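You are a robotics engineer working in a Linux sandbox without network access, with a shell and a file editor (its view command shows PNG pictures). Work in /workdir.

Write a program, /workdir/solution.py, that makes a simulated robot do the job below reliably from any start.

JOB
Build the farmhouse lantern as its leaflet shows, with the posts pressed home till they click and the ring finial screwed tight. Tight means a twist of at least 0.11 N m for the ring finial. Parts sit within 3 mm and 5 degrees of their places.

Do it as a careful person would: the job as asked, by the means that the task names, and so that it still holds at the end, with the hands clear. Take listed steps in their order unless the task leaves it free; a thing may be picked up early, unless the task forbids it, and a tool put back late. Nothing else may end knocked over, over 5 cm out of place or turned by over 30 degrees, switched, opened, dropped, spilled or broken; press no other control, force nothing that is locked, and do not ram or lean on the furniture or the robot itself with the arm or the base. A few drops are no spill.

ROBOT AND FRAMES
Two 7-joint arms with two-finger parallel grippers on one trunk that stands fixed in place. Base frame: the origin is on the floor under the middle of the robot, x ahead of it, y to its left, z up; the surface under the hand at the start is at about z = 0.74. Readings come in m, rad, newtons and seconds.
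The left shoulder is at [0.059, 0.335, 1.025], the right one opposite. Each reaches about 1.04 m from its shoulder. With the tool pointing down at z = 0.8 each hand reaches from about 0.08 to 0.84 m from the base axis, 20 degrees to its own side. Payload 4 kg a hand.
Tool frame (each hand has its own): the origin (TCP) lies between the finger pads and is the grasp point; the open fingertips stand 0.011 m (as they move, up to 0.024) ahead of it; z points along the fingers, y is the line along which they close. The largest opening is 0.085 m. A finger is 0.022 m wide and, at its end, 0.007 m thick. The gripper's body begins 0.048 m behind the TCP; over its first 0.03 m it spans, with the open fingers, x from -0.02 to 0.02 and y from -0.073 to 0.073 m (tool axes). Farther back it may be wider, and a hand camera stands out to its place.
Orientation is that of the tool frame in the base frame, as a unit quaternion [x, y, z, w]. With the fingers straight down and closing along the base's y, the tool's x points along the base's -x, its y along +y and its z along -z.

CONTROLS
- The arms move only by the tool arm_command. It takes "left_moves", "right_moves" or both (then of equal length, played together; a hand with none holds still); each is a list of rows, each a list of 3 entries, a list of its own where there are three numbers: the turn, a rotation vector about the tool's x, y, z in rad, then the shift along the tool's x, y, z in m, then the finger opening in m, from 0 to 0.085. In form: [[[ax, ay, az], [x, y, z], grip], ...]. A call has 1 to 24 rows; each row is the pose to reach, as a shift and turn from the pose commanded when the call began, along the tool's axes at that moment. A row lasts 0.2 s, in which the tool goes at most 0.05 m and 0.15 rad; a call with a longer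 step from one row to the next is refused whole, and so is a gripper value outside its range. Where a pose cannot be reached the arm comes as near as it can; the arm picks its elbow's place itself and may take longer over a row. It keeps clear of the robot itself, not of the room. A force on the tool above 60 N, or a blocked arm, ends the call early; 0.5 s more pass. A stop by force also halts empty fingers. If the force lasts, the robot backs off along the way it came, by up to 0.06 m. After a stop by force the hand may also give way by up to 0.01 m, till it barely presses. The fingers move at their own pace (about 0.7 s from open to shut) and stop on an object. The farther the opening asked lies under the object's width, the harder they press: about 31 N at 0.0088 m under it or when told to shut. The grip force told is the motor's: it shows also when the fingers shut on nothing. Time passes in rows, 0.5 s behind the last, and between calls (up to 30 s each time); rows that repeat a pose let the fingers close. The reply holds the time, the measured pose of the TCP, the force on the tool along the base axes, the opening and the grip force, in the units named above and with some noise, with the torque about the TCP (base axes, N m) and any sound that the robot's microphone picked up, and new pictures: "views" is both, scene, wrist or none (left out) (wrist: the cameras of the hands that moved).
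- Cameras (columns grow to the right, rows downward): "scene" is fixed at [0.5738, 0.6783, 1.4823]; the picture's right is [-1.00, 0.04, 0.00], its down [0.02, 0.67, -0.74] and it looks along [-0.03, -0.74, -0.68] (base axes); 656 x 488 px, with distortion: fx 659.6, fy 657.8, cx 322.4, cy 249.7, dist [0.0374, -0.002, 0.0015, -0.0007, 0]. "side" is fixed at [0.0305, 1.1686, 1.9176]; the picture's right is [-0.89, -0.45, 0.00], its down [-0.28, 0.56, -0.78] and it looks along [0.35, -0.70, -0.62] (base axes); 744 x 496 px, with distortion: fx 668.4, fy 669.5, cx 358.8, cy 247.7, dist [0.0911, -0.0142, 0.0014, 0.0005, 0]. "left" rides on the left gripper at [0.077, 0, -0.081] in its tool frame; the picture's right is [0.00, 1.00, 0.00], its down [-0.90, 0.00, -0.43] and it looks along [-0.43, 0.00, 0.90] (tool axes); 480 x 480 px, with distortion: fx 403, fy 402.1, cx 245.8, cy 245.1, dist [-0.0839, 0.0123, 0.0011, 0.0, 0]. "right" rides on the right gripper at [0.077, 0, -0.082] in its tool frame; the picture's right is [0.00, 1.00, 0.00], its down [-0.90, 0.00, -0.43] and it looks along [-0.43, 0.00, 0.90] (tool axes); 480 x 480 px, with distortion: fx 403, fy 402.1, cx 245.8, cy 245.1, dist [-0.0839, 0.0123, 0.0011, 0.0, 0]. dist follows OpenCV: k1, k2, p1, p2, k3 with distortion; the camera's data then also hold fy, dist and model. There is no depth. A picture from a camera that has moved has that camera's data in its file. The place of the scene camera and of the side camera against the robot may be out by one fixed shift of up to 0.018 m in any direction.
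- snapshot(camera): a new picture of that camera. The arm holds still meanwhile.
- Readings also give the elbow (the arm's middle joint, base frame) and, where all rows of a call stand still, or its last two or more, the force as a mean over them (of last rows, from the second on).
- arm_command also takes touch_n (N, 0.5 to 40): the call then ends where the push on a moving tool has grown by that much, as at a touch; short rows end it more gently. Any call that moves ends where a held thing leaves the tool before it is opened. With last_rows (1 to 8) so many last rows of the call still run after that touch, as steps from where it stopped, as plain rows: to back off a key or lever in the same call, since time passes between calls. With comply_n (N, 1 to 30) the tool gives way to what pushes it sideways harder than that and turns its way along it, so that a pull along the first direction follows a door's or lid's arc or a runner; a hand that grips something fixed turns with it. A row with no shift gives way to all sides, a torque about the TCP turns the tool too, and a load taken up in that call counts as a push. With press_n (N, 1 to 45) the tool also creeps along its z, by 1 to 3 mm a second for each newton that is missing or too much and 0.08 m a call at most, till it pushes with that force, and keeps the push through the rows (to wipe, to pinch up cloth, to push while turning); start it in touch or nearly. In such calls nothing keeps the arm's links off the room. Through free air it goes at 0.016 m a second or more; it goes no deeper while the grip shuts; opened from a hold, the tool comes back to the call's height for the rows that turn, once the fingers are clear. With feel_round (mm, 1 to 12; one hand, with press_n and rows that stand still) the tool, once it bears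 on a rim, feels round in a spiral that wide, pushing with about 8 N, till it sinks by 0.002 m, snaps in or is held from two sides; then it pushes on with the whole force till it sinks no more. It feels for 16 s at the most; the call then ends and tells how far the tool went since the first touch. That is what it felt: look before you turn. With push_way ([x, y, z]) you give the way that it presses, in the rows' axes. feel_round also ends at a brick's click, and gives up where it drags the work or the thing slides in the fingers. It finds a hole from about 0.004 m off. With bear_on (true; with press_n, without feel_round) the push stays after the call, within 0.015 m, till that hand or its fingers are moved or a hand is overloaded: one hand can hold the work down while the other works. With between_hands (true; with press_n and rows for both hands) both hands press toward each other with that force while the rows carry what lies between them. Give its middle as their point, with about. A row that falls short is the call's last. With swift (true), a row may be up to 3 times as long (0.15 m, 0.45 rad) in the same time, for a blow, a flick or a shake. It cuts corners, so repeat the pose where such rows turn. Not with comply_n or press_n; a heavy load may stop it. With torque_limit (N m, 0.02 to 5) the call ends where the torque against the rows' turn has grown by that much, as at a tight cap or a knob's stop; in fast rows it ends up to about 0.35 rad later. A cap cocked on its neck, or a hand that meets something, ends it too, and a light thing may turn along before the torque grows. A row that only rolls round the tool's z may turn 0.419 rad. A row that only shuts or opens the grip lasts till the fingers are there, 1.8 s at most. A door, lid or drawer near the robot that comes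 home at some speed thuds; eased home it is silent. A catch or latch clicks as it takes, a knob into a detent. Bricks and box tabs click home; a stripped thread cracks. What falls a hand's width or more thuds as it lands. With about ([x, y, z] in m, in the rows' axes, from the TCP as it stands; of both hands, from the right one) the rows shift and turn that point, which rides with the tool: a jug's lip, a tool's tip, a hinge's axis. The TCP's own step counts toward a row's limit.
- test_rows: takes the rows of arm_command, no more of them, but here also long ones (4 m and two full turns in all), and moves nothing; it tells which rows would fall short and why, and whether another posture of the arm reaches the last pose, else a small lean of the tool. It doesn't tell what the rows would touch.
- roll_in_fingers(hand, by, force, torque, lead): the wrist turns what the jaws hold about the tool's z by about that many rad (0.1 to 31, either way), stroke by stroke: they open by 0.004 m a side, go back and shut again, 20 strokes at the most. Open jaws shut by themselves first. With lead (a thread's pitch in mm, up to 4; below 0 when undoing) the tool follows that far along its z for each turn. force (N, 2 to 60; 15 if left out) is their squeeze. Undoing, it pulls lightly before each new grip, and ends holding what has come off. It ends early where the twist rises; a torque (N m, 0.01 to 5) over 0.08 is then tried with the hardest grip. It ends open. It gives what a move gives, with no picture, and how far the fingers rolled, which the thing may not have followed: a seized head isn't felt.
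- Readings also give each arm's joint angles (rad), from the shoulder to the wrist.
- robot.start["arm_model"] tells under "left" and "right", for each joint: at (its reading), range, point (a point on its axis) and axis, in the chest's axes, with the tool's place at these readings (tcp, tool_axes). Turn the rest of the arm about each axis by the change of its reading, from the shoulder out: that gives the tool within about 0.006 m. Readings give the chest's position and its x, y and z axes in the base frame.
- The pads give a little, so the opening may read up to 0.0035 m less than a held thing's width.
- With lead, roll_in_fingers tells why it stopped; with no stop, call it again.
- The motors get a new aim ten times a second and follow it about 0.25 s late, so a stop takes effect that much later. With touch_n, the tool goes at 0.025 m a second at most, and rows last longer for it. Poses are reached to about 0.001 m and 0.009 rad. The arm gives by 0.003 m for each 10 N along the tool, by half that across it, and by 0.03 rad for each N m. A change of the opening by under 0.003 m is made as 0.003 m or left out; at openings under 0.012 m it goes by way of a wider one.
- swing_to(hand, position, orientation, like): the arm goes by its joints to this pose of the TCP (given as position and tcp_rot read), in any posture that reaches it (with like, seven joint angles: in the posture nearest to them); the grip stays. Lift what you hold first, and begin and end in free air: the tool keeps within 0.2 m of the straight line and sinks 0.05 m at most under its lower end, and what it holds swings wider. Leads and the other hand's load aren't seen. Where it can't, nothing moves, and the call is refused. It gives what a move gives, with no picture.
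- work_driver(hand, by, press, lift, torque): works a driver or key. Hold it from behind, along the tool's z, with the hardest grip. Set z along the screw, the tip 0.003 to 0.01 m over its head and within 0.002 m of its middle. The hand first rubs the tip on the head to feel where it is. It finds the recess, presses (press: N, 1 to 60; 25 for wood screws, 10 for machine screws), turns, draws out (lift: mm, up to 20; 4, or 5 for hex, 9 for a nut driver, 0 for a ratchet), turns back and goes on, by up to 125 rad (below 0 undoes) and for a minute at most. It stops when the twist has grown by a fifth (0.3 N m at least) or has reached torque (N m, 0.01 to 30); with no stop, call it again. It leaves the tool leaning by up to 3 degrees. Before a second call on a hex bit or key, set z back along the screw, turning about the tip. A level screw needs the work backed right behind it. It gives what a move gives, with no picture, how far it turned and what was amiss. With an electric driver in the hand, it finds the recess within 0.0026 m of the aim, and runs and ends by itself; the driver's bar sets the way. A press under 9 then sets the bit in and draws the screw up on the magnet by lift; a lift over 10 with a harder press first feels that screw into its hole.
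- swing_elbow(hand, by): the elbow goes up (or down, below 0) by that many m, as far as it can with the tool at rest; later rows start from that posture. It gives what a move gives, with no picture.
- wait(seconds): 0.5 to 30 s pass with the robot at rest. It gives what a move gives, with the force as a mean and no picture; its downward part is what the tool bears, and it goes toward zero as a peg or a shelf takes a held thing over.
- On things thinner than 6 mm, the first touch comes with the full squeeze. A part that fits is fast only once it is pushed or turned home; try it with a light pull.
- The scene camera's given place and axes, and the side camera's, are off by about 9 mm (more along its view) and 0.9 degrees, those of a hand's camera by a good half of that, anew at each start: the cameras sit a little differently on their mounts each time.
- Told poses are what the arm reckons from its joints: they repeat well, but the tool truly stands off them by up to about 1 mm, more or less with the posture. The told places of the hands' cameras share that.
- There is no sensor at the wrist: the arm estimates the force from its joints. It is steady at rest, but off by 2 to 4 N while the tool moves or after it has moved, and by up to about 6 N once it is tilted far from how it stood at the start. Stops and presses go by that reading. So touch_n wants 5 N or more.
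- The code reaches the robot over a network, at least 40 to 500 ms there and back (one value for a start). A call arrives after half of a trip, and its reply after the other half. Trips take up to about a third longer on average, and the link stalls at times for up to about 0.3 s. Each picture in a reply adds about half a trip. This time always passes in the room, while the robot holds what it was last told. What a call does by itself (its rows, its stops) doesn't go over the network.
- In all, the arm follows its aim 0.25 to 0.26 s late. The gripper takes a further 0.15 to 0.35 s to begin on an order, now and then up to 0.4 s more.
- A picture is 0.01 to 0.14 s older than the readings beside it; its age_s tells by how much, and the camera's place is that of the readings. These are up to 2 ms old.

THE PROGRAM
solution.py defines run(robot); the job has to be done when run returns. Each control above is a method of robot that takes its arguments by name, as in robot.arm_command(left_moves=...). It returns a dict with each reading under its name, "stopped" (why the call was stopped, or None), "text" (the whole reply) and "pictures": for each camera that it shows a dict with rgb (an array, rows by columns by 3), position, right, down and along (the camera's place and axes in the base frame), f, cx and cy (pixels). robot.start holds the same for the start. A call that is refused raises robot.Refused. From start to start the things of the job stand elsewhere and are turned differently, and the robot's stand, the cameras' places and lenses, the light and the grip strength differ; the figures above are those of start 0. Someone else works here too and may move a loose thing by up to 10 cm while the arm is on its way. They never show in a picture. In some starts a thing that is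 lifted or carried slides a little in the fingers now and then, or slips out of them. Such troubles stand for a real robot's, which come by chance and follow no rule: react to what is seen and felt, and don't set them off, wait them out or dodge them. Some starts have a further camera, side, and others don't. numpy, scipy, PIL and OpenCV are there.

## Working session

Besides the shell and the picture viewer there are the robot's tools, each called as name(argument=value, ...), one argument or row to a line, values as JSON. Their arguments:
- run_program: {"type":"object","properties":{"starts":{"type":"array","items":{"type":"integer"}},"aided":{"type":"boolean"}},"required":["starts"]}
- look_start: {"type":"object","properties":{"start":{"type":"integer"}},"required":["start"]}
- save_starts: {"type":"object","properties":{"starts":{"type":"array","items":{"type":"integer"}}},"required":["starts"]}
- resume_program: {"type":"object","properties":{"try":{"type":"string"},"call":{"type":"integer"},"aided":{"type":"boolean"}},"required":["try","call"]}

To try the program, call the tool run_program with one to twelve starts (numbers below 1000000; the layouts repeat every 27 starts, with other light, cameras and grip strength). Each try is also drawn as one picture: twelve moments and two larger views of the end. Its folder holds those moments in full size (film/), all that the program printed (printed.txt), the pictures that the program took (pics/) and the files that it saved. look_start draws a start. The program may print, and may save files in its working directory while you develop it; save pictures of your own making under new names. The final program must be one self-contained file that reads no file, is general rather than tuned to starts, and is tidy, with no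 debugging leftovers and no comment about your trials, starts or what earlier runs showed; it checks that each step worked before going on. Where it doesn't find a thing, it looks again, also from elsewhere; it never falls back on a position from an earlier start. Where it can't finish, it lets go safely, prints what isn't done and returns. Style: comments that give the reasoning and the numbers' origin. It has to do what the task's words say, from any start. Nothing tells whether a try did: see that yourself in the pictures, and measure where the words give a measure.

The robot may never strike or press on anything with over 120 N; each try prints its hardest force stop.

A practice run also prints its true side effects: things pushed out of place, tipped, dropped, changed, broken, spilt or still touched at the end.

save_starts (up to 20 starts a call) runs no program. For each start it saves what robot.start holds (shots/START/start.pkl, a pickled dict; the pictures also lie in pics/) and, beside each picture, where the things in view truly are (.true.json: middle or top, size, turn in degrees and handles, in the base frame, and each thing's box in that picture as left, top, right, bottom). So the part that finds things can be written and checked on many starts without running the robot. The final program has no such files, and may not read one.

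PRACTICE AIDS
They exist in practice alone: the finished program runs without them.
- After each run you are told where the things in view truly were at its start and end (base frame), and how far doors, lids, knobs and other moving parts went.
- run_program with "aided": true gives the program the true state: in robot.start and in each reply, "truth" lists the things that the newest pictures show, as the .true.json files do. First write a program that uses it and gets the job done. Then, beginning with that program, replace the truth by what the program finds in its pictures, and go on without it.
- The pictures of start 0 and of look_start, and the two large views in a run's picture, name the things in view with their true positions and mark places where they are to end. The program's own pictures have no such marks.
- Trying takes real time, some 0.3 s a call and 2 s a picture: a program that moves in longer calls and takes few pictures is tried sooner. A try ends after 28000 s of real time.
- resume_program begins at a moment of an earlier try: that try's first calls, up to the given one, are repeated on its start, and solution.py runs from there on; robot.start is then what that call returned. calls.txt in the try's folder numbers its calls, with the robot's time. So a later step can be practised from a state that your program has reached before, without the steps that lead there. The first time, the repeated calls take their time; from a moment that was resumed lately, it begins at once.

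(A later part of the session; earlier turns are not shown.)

```bash
cd /workdir; ls; wc -l src/*.py dev/*.py; cat build.sh; cat src/a_geom.py
```

```text
build.sh
dev
old
pics
runs
shots
solution.py
src
start0
tmp
   282 src/a_geom.py
   232 src/b_view.py
   196 src/c_parts.py
   277 src/d_arm.py
   114 src/e_find.py
   207 src/f_scene.py
   195 src/g_plan.py
    81 src/h_align.py
   295 src/i_work.py
   116 src/j_job.py
    20 dev/c1.py
    22 dev/d1.py
    94 dev/explib.py
    40 dev/h.py
    23 dev/lay.py
    15 dev/m2.py
    54 dev/mock.py
    15 dev/mont.py
    13 dev/p1.py
    17 dev/rl.py
     8 dev/show.py
    12 dev/show1.py
    24 dev/t1.py
    16 dev/t2.py
    33 dev/t3.py
    39 dev/t4.py
    28 dev/t5.py
    32 dev/t6.py
    51 dev/t7.py
    26 dev/t8.py
    15 dev/t9.py
    72 dev/wrap.py
    33 dev/x1.py
  2697 total
#!/bin/bash
# build.sh [dev [extra files]]: joins the modules into solution.py
cd /workdir
cat src/[a-z]_*.py > tmp/new.py
if [ "$1" = dev ]; then shift; cat dev/wrap.py "$@" >> tmp/new.py; fi
python3 -m py_compile tmp/new.py && cp tmp/new.py solution.py && wc -l solution.py
import heapq
from functools import cached_property, lru_cache

import cv2
import numpy as np
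from scipy.spatial import ConvexHull
from scipy.spatial.transform import Rotation

MM = 0.001
DEG = np.pi / 180
X, Y, Z = np.eye(3)


class Mishap(Exception):
    """A step went wrong in a way that a fresh look and another try may mend."""


# ------------------------------------------------------------------------------------------
# Rigid motions, as 4 x 4 matrices
# ------------------------------------------------------------------------------------------

def norm(v):
    return np.linalg.norm(v, axis=-1)


def unit(v):
    v = np.asarray(v, float)
    return v / np.maximum(norm(v), 1e-12)[..., None]


def pose(axes=None, place=(0, 0, 0)):
    T = np.eye(4)
    if axes is not None:
        T[:3, :3] = axes
    T[:3, 3] = place
    return T


def shift(*by):
    return pose(place=by[0] if len(by) == 1 else by)


def turn(rotation_vector):
    return pose(cv2.Rodrigues(np.asarray(rotation_vector, float))[0])


def turn_about(point, rotation_vector):
    return shift(point) @ turn(rotation_vector) @ shift(-np.asarray(point))


def inv(T):
    return pose(T[:3, :3].T, -T[:3, :3].T @ T[:3, 3])


def apply(T, points):
    return np.asarray(points, float) @ T[:3, :3].T + T[:3, 3]


def rotvec(T):
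    return Rotation.from_matrix(T[:3, :3]).as_rotvec()


def to_six(T):
    return np.r_[rotvec(T), T[:3, 3]]


def from_six(v):
    return shift(v[3:]) @ turn(v[:3])


def apart(A, B):
    """The distance and the angle between two poses."""
    return norm(A[:3, 3] - B[:3, 3]), norm(rotvec(inv(A) @ B))


def between(A, B, share):
    return A @ from_six(to_six(inv(A) @ B) * share)


def angle_between(a, b):
    return float(np.arctan2(norm(np.cross(a, b)), np.dot(a, b)))


def swing(a, b):
    """The shortest turn that takes direction a to direction b."""
    axis = np.cross(a, b)
    if norm(axis) < 1e-9:
        axis = np.cross(a, X if abs(unit(a)[0]) < 0.9 else Y)
    return turn(unit(axis) * angle_between(a, b))


def wrap(angle, period=2 * np.pi):
    return (angle + period / 2) % period - period / 2


def heading(v):
    return np.arctan2(v[..., 1], v[..., 0])


def level(angle):
    """The horizontal unit vector with this heading."""
    return np.array([np.cos(angle), np.sin(angle), 0.0])


def upright(place, yaw=0.0):
    return shift(place) @ turn(Z * yaw)


def raised(T, by):
    return shift(0, 0, by) @ T


def backed(T, by):
    """A tool pose, drawn back along its fingers."""
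    return T @ shift(0, 0, -by)


def tilt_of(T):
    return angle_between(T[:3, 2], Z)


def yaw_of(T):
    return heading((swing(T[:3, 2], Z) @ T)[:3, 0])


# ------------------------------------------------------------------------------------------
# Shapes: sampled edges (to compare with pictures) and convex solids (to hide and to hit)
# ------------------------------------------------------------------------------------------

def rectangle(half_x, half_y, z, x=0.0, y=0.0):
    return np.array([[x + a * half_x, y + b * half_y, z] for a, b in ((1, -1), (1, 1), (-1, 1), (-1, -1))])


def circle(radius, z, x=0.0, y=0.0, count=None):
    count = count or (48 if radius > 15 else 16)
    a = np.arange(count) * 2 * np.pi / count
    return np.c_[x + radius * np.cos(a), y + radius * np.sin(a), np.full(count, float(z))]


def box(half_x, half_y, low, high, x=0.0, y=0.0):
    return np.vstack([rectangle(half_x, half_y, low, x, y), rectangle(half_x, half_y, high, x, y)])


class Solid:
    """The convex hull of some points (mm), kept as planes (m): normals @ p <= offsets inside."""

    def __init__(self, *points):
        points = np.vstack(points) * MM
        hull = ConvexHull(points)
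        planes = np.unique(np.round(hull.equations, 6), axis=0)
        self.corners, self.triangles = points[hull.vertices], points[hull.simplices]
        self.normals, self.offsets = planes[:, :3], -planes[:, 3]
        self.middle = self.corners.mean(0)
        self.radius = norm(self.corners - self.middle).max()

    @cached_property
    def points(self):
        """Points along the edges. Two convex solids that overlap have an edge of one in the other."""
        spacing = max(3 * MM, self.radius / 12)
        a, b = self.triangles.reshape(-1, 3), np.roll(self.triangles, 1, 1).reshape(-1, 3)
        shares = np.linspace(0, 1, int(2 * self.radius / spacing) + 2)[:, None, None]
        points = (a + shares * (b - a)).reshape(-1, 3)
        return np.vstack([self.corners, points[np.unique(np.round(points / spacing), axis=0, return_index=True)[1]]])

    def distance(self, points):
        """Below zero inside; outside never more than the true distance."""
        return (points @ self.normals.T - self.offsets).max(-1)

    def hides(self, eye, points, grow):
        """Which points lie behind this solid, grown by a margin, as seen from the eye."""
        rays = points - eye
        lengths = norm(rays)
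        towards = self.middle - eye
        near = towards @ towards - np.maximum(rays @ towards / lengths, 0) ** 2 < (self.radius + 2 * abs(grow)) ** 2
        hidden = np.zeros(len(points), bool)
        if near.any():
            rate = rays[near] @ self.normals.T
            room = self.offsets + grow - self.normals @ eye
            at = room / np.where(np.abs(rate) < 1e-12, 1e-12, rate)
            enter = np.where(rate < 0, at, 0.0).max(1)
            leave = np.where(rate >= 0, at, np.inf).min(1)
            hidden[near] = (enter < leave) & (enter < 1 - 3 * max(grow, 0) / lengths[near])
        return hidden


class Shape:
    """Built from measures in mm. Every edge sample knows the normals of its two faces, which
    tell from any side whether it is an outline, a crease or hidden. Of what is added while
    dark is set only the outline counts, since black faces barely differ."""

    SPACING = 2.0

    def __init__(self, dark=False):
        self.dark = dark
        self.solids = []
        self.samples = np.zeros((0, 14))  # place, direction, two normals, sharp, dark

    @cached_property
    def corners(self):
        return np.vstack([solid.corners for solid in self.solids])

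    @cached_property
    def middle(self):
        return (self.corners.min(0) + self.corners.max(0)) / 2

    def edge(self, a, b, face, other_face, sharp=True):
        a, b = np.asarray(a, float), np.asarray(b, float)
        count = max(1, round(norm(b - a) / self.SPACING))
        points = a + (np.arange(count)[:, None] + 0.5) / count * (b - a)
        rest = np.r_[unit(b - a), unit(face), unit(other_face), sharp and not self.dark, self.dark]
        self.samples = np.vstack([self.samples, np.c_[points * MM, np.tile(rest, (count, 1))]])

    def solid(self, *corners):
        self.solids.append(Solid(*corners))

    def loft(self, low, high, draw="low high sides", hole=False, solid=True, below=None, above=None):
        """The wall between two loops that run anticlockwise. below and above are the loops that
        the surface goes on to, where it doesn't end in a flat cap."""
        def walls(a, b):
            return unit(np.cross(np.roll(a + b, -1, 0) - a - b, b - a)) * (-1 if hole else 1)

        axis = unit(np.cross(low - low.mean(0), np.roll(low, -1, 0) - low.mean(0)).sum(0))
        wall = walls(low, high)
        under = np.tile(-axis, (len(low), 1)) if below is None else walls(below, low)
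        over = np.tile(axis, (len(low), 1)) if above is None else walls(high, above)
        for i in range(len(low)):
            j = (i + 1) % len(low)
            if "low" in draw:
                self.edge(low[i], low[j], wall[i], under[i])
            if "high" in draw:
                self.edge(high[i], high[j], wall[i], over[i])
            if "sides" in draw:
                self.edge(low[j], high[j], wall[i], wall[j], sharp=wall[i] @ wall[j] < 0.85)
        if solid and not hole:
            step = max(1, len(low) // 24)
            self.solid(low[::step], high[::step])

    def torus(self, radius, tube, where, count):
        """A ring round the z axis of where (whose place is in mm)."""
        loops = [apply(where, circle(radius + tube * np.cos(a), tube * np.sin(a), count=count))
                 for a in np.linspace(0, 2 * np.pi, 24, endpoint=False)]
        for k, loop in enumerate(loops):
            ahead = np.roll(loop, -1, 0) - loop
            faces = unit(np.cross(ahead, loop - loops[k - 1])), unit(np.cross(ahead, loops[(k + 1) % 24] - loop))
            rows = np.c_[(loop + ahead / 2) * MM, unit(ahead), faces[0], faces[1], np.zeros(count), np.full(count, self.dark)]
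            self.samples = np.vstack([self.samples, rows])
        step = count // 12
        for i in range(0, count, step):
            self.solid(*[loop[[i, (i + step) % count]] for loop in loops[::3]])


class Body:
    """Solids at a pose, and how much further off than usual the hands keep from them."""

    def __init__(self, solids, T, padding=0.0):
        self.solids, self.T, self.padding = solids, T, padding


class Room:
    """Bodies, made ready for asking how near something comes to them."""

    def __init__(self, bodies):
        self.items = [(solid, inv(body.T), body.padding) for body in bodies for solid in body.solids]
        self.normals = np.vstack([solid.normals @ back[:3, :3] for solid, back, _ in self.items])
        self.offsets = np.concatenate([solid.offsets - solid.normals @ back[:3, 3] + padding for solid, back, padding in self.items])
        self.firsts = np.cumsum([0] + [len(solid.offsets) for solid, _, _ in self.items[:-1]])

    def distances(self, points):
        return np.maximum.reduceat(points @ self.normals.T - self.offsets, self.firsts, axis=1)

    def gap(self, solids, T, enough):
        """The least distance of these solids from the room, or enough if it is more."""
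        rough = self.distances(apply(T, [s.middle for s in solids])) - np.array([[s.radius] for s in solids])
        least = enough
        for i, k in sorted(np.argwhere(rough < enough), key=lambda pair: rough[tuple(pair)]):
            if rough[i, k] >= least or least < 0:
                break
            other, back, padding = self.items[k]
            M = back @ T
            least = min(least, other.distance(apply(M, solids[i].points)).min() - padding,
                        solids[i].distance(apply(inv(M), other.points)).min() - padding)
        return least
```

```bash
cd /workdir; cat src/b_view.py src/c_parts.py
```

```text
# ------------------------------------------------------------------------------------------
# Pictures, and fitting shapes to their edges
# ------------------------------------------------------------------------------------------

class Unknown:
    """A pose to be estimated, with its prior spread about and along its own axes."""

    def __init__(self, T, turn_sigma, shift_sigma):
        self.T = self.prior = np.array(T, float)
        self.sigma = np.r_[np.broadcast_to(turn_sigma, 3), np.broadcast_to(shift_sigma, 3)]


class Inverse:
    """The inverse of an Unknown, as a link in a chain of poses."""

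    def __init__(self, of):
        self.of = of

    @property
    def T(self):
        return inv(self.of.T)


def product(chain):
    T = np.eye(4)
    for link in chain:
        T = T @ (link if isinstance(link, np.ndarray) else link.T)
    return T


def backwards(chain):
    return [inv(k) if isinstance(k, np.ndarray) else k.of if isinstance(k, Inverse) else Inverse(k) for k in chain[::-1]]


def slopes(chain, points, gains, unknowns):
    """How gains . (chain @ points) changes with small turns and shifts of the unknowns."""
    rows = np.zeros((len(points), 6 * len(unknowns)))
    for k, link in enumerate(chain):
        inverted = isinstance(link, Inverse)
        for column, unknown in enumerate(unknowns):
            if unknown is (link.of if inverted else link):
                cut = k if inverted else k + 1
                local = gains @ product(chain[:cut])[:3, :3]
                moved = np.c_[np.cross(apply(product(chain[cut:]), points), local), local]
                rows[:, 6 * column:6 * column + 6] += -moved if inverted else moved
    return rows


def sample(image, pixels):
    """Bilinear look-up for any array of pixel places."""
    flat = pixels.reshape(-1, 2).astype(np.float32)
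    padded = np.pad(flat, ((0, -len(flat) % 1024), (0, 0))).reshape(-1, 1024, 2)
    values = cv2.remap(image, padded, None, cv2.INTER_LINEAR, borderMode=cv2.BORDER_REPLICATE)
    return values.reshape((-1,) + image.shape[2:])[:len(flat)].reshape(pixels.shape[:-1] + image.shape[2:])


class View:
    """One picture. chain is the camera's pose as a product of known and unknown poses; screens
    are the bodies of the robot as they stood when it was taken."""

    def __init__(self, picture, chain, screens=()):
        self.picture, self.chain, self.screens = picture, list(chain), list(screens)
        self.focal = np.array([picture["f"], picture.get("fy", picture["f"])])
        self.centre = np.array([picture["cx"], picture["cy"]])
        self.dist = np.asarray(picture.get("dist", np.zeros(5)), float)
        self.size = np.array(picture["rgb"].shape[1::-1])

    @cached_property
    def image(self):
        return cv2.GaussianBlur(self.picture["rgb"].astype(np.float32), (0, 0), 0.6)

    @property
    def T(self):
        return product(self.chain)

    def pixels(self, points):
        """Camera frame to pixels, by OpenCV's lens model. What is behind or far aside lands far out."""
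        p = np.clip(points[..., :2] / np.maximum(points[..., 2:], 1e-3), -1.5, 1.5)
        x, y = p[..., 0], p[..., 1]
        k1, k2, p1, p2, k3 = self.dist
        r2 = x * x + y * y
        radial = 1 + r2 * (k1 + r2 * (k2 + r2 * k3))
        bent = np.stack([x * radial + 2 * p1 * x * y + p2 * (r2 + 2 * x * x),
                         y * radial + p1 * (r2 + 2 * y * y) + 2 * p2 * x * y], -1)
        return bent * self.focal + self.centre

    def project(self, points):
        return self.pixels(apply(inv(self.T), points))

    def inside(self, pixels, border=3):
        return ((pixels > border) & (pixels < self.size - 1 - border)).all(-1)

    def on_plane(self, pixels, z):
        """The points at height z that these pixels look at."""
        K = np.array([[self.focal[0], 0, self.centre[0]], [0, self.focal[1], self.centre[1]], [0, 0, 1]])
        flat = cv2.undistortPoints(np.asarray(pixels, float).reshape(-1, 1, 2), K, self.dist)[:, 0]
        T = self.T
        rays = np.c_[flat, np.ones(len(flat))] @ T[:3, :3].T
        return T[:3, 3] + rays * ((z - T[2, 3]) / np.minimum(rays[:, 2], -1e-3))[:, None]

    def hidden(self, points, bodies):
        """Which of these points (base frame) lie behind the robot or one of the bodies."""
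        eye = self.T[:3, 3]
        hidden = np.zeros(len(points), bool)
        for body in self.screens + list(bodies):
            back = inv(body.T)
            local, lens = apply(back, points), apply(back, eye)
            for solid in body.solids:
                if solid.distance(lens) > 3 * MM:
                    hidden |= solid.hides(lens, local, 0.8 * MM)
        return hidden


class Sight:
    """One shape in one view. chain leads from the shape's frame to the camera's; others are
    the bodies that may stand in front of it."""

    FAINT = 2.5  # grey levels per pixel; the grain alone gives up to about 2

    def __init__(self, view, shape, chain, others=()):
        self.view, self.shape, self.chain, self.others = view, shape, chain, others
        self.choose()

    def choose(self):
        """Keep the edge samples that can be seen from the camera."""
        M = product(self.chain)
        eye = inv(M)[:3, 3]
        s = self.shape.samples
        towards = unit(eye - s[:, :3])
        first, second = (s[:, 6:9] * towards).sum(1), (s[:, 9:12] * towards).sum(1)
        # A crease beside a face that is seen nearly edge-on merges with that face's far edge.
        keep = ((first > 0) != (second > 0)) | ((s[:, 12] > 0) & (np.minimum(first, second) > 0.08))
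        s = s[keep & (np.abs((s[:, 3:6] * towards).sum(1)) < 0.998)]
        s = s[self.view.inside(self.view.pixels(apply(M, s[:, :3])))]
        if len(s):
            for solid in self.shape.solids:
                s = s[~solid.hides(eye, s[:, :3], -0.25 * MM)]
            s = s[~self.view.hidden(apply(self.view.T @ M, s[:, :3]), self.others)]
        self.samples = s

    def lay_out(self):
        """Pixels of the samples, their outward normals in the picture, and how many pixels a
        sample moves along that normal for a step in the camera's frame."""
        M, s = product(self.chain), self.samples
        points = apply(M, s[:, :3])
        self.at = self.view.pixels(points)
        slope = np.stack([self.view.pixels(points + 1e-5 * axis) - self.at for axis in np.eye(3)], -1) / 1e-5
        along = np.einsum("nij,nj->ni", slope, s[:, 3:6] @ M[:3, :3].T)
        normal = unit(along[:, ::-1] * [1, -1])
        gain = np.einsum("ni,nij->nj", normal, slope)
        sign = np.where((gain * ((s[:, 6:9] + s[:, 9:12]) @ M[:3, :3].T)).sum(1) < 0, -1.0, 1.0)[:, None]
        self.normal, self.gain = normal * sign, gain * sign
        # Samples closer than two pixels tell the same thing, so they share one vote.
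        self.vote = np.minimum(norm(along) * self.shape.SPACING * MM / 2, 1.0)

    def measure(self, reach):
        """For each sample, how far along its normal the picture's edge lies, and how clear that is."""
        self.lay_out()
        steps = np.arange(-reach - 1.5, reach + 1.6, 0.5)
        line = self.at[:, None] + steps[:, None] * self.normal[:, None]
        beside = (self.normal[:, ::-1] * [1, -1])[:, None]
        profile = sum(sample(self.view.image, line + k * beside) for k in (-1, 0, 1)) / 3
        change = profile[:, 2:] - profile[:, :-2]
        strength = np.sqrt((change ** 2).mean(-1))
        strength[(self.samples[:, 13:] > 0) & (change.sum(-1) < 0)] = 0
        before, here, after = strength[:, :-2], strength[:, 1:-1], strength[:, 2:]
        peak = (here >= before) & (here > after) & (here > self.FAINT)
        offset = steps[2:-2] + 0.25 * (before - after) / np.minimum(before - 2 * here + after, -1e-6) * peak
        merit = peak * np.sqrt(here) * np.exp(-0.5 * (offset / (0.7 * reach)) ** 2)
        best = np.arange(len(merit)), merit.argmax(1)
        self.offset = offset[best]
        self.clear = np.where(merit[best] > 0, np.clip(here[best] / 12, 0, 1), 0.0)

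    def matched(self, within):
        """The votes of the samples that lie on an edge, and the votes of all that should show."""
        if not len(self.samples):
            return 0.0, 0.0
        self.measure(within + 1)
        return float(self.vote @ ((np.abs(self.offset) < within) & (self.clear > 0.25))), float(self.vote.sum())


def agreement(sights, within=1.2):
    """The share of the expected edges that the pictures show; a mere glimpse counts for little."""
    hits, total = np.sum([(0.0, 0.0)] + [sight.matched(within) for sight in sights], 0)
    return hits / (total + 8)


def unknowns_of(sights):
    links = [link.of if isinstance(link, Inverse) else link for sight in sights for link in sight.chain]
    return list({id(link): link for link in links if isinstance(link, Unknown)}.values())


def fit(sights, reaches=(8, 6, 4, 3, 2, 2, 1.5)):
    """Move the unknown poses till the shapes' edges lie on the pictures' edges: robust least
    squares, with the search narrowing from round to round. One edge is found to about 0.15 px,
    but its samples all err alike; counting 1 px for each keeps the priors at their due weight."""
    unknowns = unknowns_of(sights)
    prior = np.concatenate([u.sigma for u in unknowns]) ** -2
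    for number, reach in enumerate(reaches):
        if number in (2, 5):
            for sight in sights:
                sight.choose()
        seen = [sight for sight in sights if len(sight.samples)]
        if not seen:
            return
        for sight in seen:
            sight.measure(reach)
        J = np.vstack([slopes(sight.chain, sight.samples[:, :3], sight.gain, unknowns) for sight in seen])
        offsets = np.concatenate([sight.offset for sight in seen])
        weights = np.concatenate([sight.clear * sight.vote for sight in seen])
        away = np.concatenate([to_six(inv(u.prior) @ u.T) for u in unknowns])
        step = np.zeros(len(prior))
        for scale in (0.8, 0.5, 0.3, 0.25):
            robust = weights / (1 + ((offsets - J @ step) / (scale * reach)) ** 2) ** 2
            step = np.linalg.solve(J.T @ (J * robust[:, None]) + np.diag(prior), J.T @ (robust * offsets) - prior * away)
        for k, u in enumerate(unknowns):
            u.T = u.T @ from_six(step[6 * k:6 * k + 6])


def doubt(sights, chain, points):
    """How well these sights can tell points at the end of chain (worst sigma; z counts by half)."""
    unknowns = unknowns_of(sights)
    H = np.diag(np.concatenate([u.sigma for u in unknowns]) ** -2)
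    for sight in sights:
        if len(sight.samples):
            sight.lay_out()
            J = slopes(sight.chain, sight.samples[:, :3], sight.gain, unknowns)
            H += J.T @ (J * sight.vote[:, None])
    J = slopes(chain, np.repeat(points, 3, 0), np.tile([X, Y, Z / 2], (len(points), 1)), unknowns)
    return float(np.sqrt(np.diag(J @ np.linalg.solve(H, J.T)).max()))


# ------------------------------------------------------------------------------------------
# The kit. All measures are in mm, taken from close pictures of the parts and from the jaws.
# ------------------------------------------------------------------------------------------

PITCH = 52.0          # sockets, dowels and panels lie this far from the lantern's axis
POST_LENGTH = 130.0   # from shoulder to top, without tenon and dowel
CHIMNEY_TOP = 65.3    # above the roof's lip
STUD_TOP = 83.0
CORNERS = [(a * PITCH, b * PITCH) for a in (1, -1) for b in (1, -1)]


def base_shape():
    """Origin: the middle of the top face."""
    s = Shape()
    s.loft(rectangle(68, 68, -24), rectangle(68, 68, 0), "high")
    s.loft(circle(27.8, -12), circle(27.8, 0), "high", hole=True)
    for x, y in CORNERS:
        s.loft(rectangle(6.4, 6.4, -12, x, y), rectangle(6.4, 6.4, 0, x, y), "high", hole=True)
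    return s


def holder_shape():
    s = Shape(dark=True)
    s.loft(circle(27, 0), circle(27, 26))
    s.dark = False
    s.loft(circle(24, 4), circle(24, 26), "high", hole=True)
    return s


def wreath_shape():
    s = Shape(dark=True)
    s.torus(37, 8, shift(0, 0, 8), 96)
    return s


def candle_shape():
    s = Shape()
    s.loft(circle(23.4, 0), circle(23.4, 78))
    return s


def post_shape():
    """Origin: the shoulder over the tenon. Each side has a groove 7.2 wide and 4 deep."""
    s = Shape()
    side = np.array([[10, -10, 0], [10, -3.6, 0], [6, -3.6, 0], [6, 3.6, 0], [10, 3.6, 0]])
    loop = np.vstack([apply(turn(Z * k * np.pi / 2), side) for k in range(4)])
    s.loft(loop, loop + Z * POST_LENGTH, solid=False)
    for x, y, _ in rectangle(6.8, 6.8, 0):
        s.solid(box(3.2, 3.2, 0, POST_LENGTH, x, y))
    s.solid(box(6, 6, 0, POST_LENGTH))
    s.loft(rectangle(5.5, 5.5, -11), rectangle(6, 6, 0), "low sides")
    s.loft(circle(4, POST_LENGTH), circle(4, POST_LENGTH + 8), "sides")
    s.solid(circle(4, POST_LENGTH + 8, count=8), circle(2.5, POST_LENGTH + 11, count=8))
    return s


def panel_shape():
    """Origin: the middle of the lower edge; x is across. Bars 10 x 6, diagonals 7 x 4."""
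    s = Shape(dark=True)
    outline = np.array([(0, -43.5, 0), (0, 43.5, 0), (0, 45.5, 2), (0, 45.5, 129), (0, -45.5, 129), (0, -45.5, 2)])
    s.loft(outline - 3 * X, outline + 3 * X, solid=False)
    for sign in (1, -1):
        for window in ([(-31.3, -54.5), (31.3, -54.5), (0, -6.4)], [(35.5, -48.1), (35.5, 48.1), (4.2, 0)]):
            loop = np.array([(0, sign * y, 64.5 + sign * z) for y, z in window])
            for i, half in enumerate((3, 2, 2)):
                a, b = loop[i], loop[(i + 1) % 3]
                for face in (X, -X):
                    s.edge(a + half * face, b + half * face, np.cross(X, b - a), face)
        s.solid(box(3, 5, 2, 129, 0, sign * 40.5))
        s.solid(box(3, 43.5, 59.5 + sign * 59.5, 69.5 + sign * 59.5))
        s.solid([(x, sign * y, 64.5 + y * 54.5 / 35.5 + z) for x in (2, -2) for y in (35.5, -35.5) for z in (6.4, -6.4)])
    return s


def frame_shape():
    s = Shape()
    s.loft(rectangle(68, 68, 0), rectangle(68, 68, 12), solid=False)
    s.loft(rectangle(40, 40, 0), rectangle(40, 40, 12), "high", hole=True)
    for x, y in CORNERS:
        s.loft(circle(4.55, 0, x, y), circle(4.55, 12, x, y), "high", hole=True)
    for side in (54, -54):
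        s.solid(box(68, 14, 0, 12, 0, side))
        s.solid(box(14, 68, 0, 12, side, 0))
    return s


def roof_shape():
    """Origin: the middle of the lip's underside."""
    s = Shape(dark=True)
    eave, verge, neck = rectangle(56, 56, 8), rectangle(56, 56, 11.5), rectangle(16, 16, 42)
    s.loft(rectangle(38.7, 38.7, 0), rectangle(38.7, 38.7, 8), "low sides")
    s.loft(eave, verge, "low sides", above=neck)
    s.loft(verge, neck, "low sides", below=eave)
    s.loft(neck, rectangle(16, 16, CHIMNEY_TOP), "high sides")
    s.dark = False
    s.loft(circle(3, CHIMNEY_TOP), circle(3, STUD_TOP - 1), "sides")
    return s


def disc_shape():
    s = Shape()
    s.loft(circle(25, 1), circle(25, 8.5), above=circle(23.5, 10))
    s.loft(circle(25, 8.5), circle(23.5, 10), "high", below=circle(25, 1))
    s.loft(circle(3.5, 0), circle(3.5, 10), "high", hole=True)
    return s


def finial_shape():
    """Origin: the middle of the foot's underside; the ring lies in the x-z plane."""
    s = Shape(dark=True)
    s.torus(18, 3.3, shift(0, 0, 32.3) @ turn(X * np.pi / 2), 48)
    s.loft(circle(11, 0, count=24), circle(8, 13.5, count=24))
    return s


def fingertip(opening):
    """How far the fingertips stand ahead of the TCP: they swing on links 57 mm long."""
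    return (24 - 57 + np.sqrt(57 ** 2 - (opening / MM / 2 - 6) ** 2)) * MM


class Grasp:
    """T is the tool's pose in the part's frame; cost is how much less sure it is than the best."""

    def __init__(self, T, width, cost):
        self.T, self.width, self.cost = T, width, cost


def pinch(point, closing, width, bites, leans, approach=-Z, cost=0.0):
    """Grasps that shut along closing on a point, with the fingertips so far beyond it (the first
    of the bites is best), and the hand leaning about that line by these degrees, either way."""
    grasps = []
    for way in (closing, -closing):
        square = pose(np.c_[np.cross(way, approach), way, approach], np.array(point) * MM)
        for lean in sorted({sign * lean for lean in leans for sign in (1, -1)}):
            for rank, bite in enumerate(bites):
                T = square @ turn(Y * lean * DEG) @ shift(0, 0, bite * MM - fingertip(width * MM))
                grasps.append(Grasp(T, width * MM, cost + 0.5 * rank + (lean / 25) ** 2))
    return grasps


class Kind:
    """What is known of one sort of part beforehand.
    turns:   how many turns about its z leave it the same (0: it is round)
    rests:   the directions in it that can point down when it lies still, the proper one first
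    entry:   how far above its seat it first meets the lantern
    feet:    the points that meet the lantern first
    early:   how far above its seat it is let go, where a finger can't follow it
    play:    how far it can sit off the middle of its seat"""

    def __init__(self, name, shape, colour, turns, rests, grasps=(), entry=0.0, feet=((0, 0, 0),), early=0.0, play=0.5):
        self.name, self.shape, self.colour, self.turns, self.grasps = name, shape, colour, turns, grasps
        self.rests = [swing(unit(down), -Z) for down in rests]
        self.entry, self.feet, self.early, self.play = entry * MM, np.array(feet) * MM, early * MM, play * MM
        self.spins = np.array([turn(Z * 2 * np.pi * k / (turns or 24)) for k in range(turns or 24)])

    def nearest(self, T, like):
        """The pose that puts the part where T does, turned about its axis to be most like another."""
        yaw = yaw_of(inv(T) @ like)
        return T @ turn(Z * (yaw - wrap(yaw, 2 * np.pi / self.turns) if self.turns else yaw))


SLIGHT, STEEP = (0, 7, 14, 22), (0, 7, 14, 22, 30, 40, 50)

BASE = Kind("base", base_shape(), "white", 4, [-Z])
HOLDER = Kind("candle holder", holder_shape(), "black", 0, [-Z, X],
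              pinch((0, 0, 21), Y, 54, (5, 3), SLIGHT)
              + pinch((0, 0, 13), Y, 54, (8,), STEEP, X, cost=4) + pinch((0, 0, 5), Y, 54, (6,), SLIGHT, Z, cost=4),
              entry=12, play=0.8)
WREATH = Kind("wreath", wreath_shape(), "green", 0, [-Z],
              pinch((0, 37, 8), Y, 18, (4, 2.5), SLIGHT), entry=16, early=12.5, play=2)
CANDLE = Kind("candle", candle_shape(), "white", 0, [-Z, X],
              pinch((0, 0, 62), Y, 46.7, (14,), STEEP + (60, 70))
              + pinch((0, 0, 14), Y, 46.7, (10,), STEEP, X, cost=6),
              entry=22.5)
POST = Kind("post", post_shape(), "white", 4, [-Z, X],
            pinch((0, 0, 116), Y, 20, (14,), STEEP)
            + pinch((0, 0, 45), Y, 20, (7, 4), SLIGHT, X, cost=6),
            entry=11, feet=[(0, 0, -11)], play=0.3)
PANEL = Kind("panel", panel_shape(), "black", 2, [-Z, X],
             pinch((0, 0, 123), X, 6, (14,), STEEP)
             + pinch((0, 0, 5), Z, 10, (2,), (0,), X, cost=8) + pinch((0, 40.5, 55), Y, 10, (2,), (0,), X, cost=7),
             entry=POST_LENGTH, feet=[(0, 43, 0), (0, -43, 0)])
FRAME = Kind("top frame", frame_shape(), "white", 4, [-Z],
             pinch((0, 54, 7), Y, 28, (3.5, 1.5, 0), SLIGHT + (30,)),
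             entry=11, feet=[(x, y, 0) for x, y in CORNERS])
ROOF = Kind("roof", roof_shape(), "black", 4, [-Z, (0.8, 0, 0.6)],
            pinch((0, 0, 56), Y, 32, (8, 5), STEEP + (65, 80, 95)),
            entry=8, feet=rectangle(38, 38, 0), play=1.2)
DISC = Kind("disc", disc_shape(), "white", 0, [-Z],
            pinch((0, 0, 5), Y, 50, (5, 3, 1.5), SLIGHT), entry=STUD_TOP - CHIMNEY_TOP)
FINIAL = Kind("ring finial", finial_shape(), "black", 2, [-Z, (0, 1, 0.155)],
              pinch((0, 0, 32.3), Y, 6.6, (14,), SLIGHT)
              + pinch((0, 0, 30), X, 42.6, (4, 2.5), SLIGHT + (30,), Y, cost=6),
              entry=STUD_TOP - CHIMNEY_TOP - 10)
```

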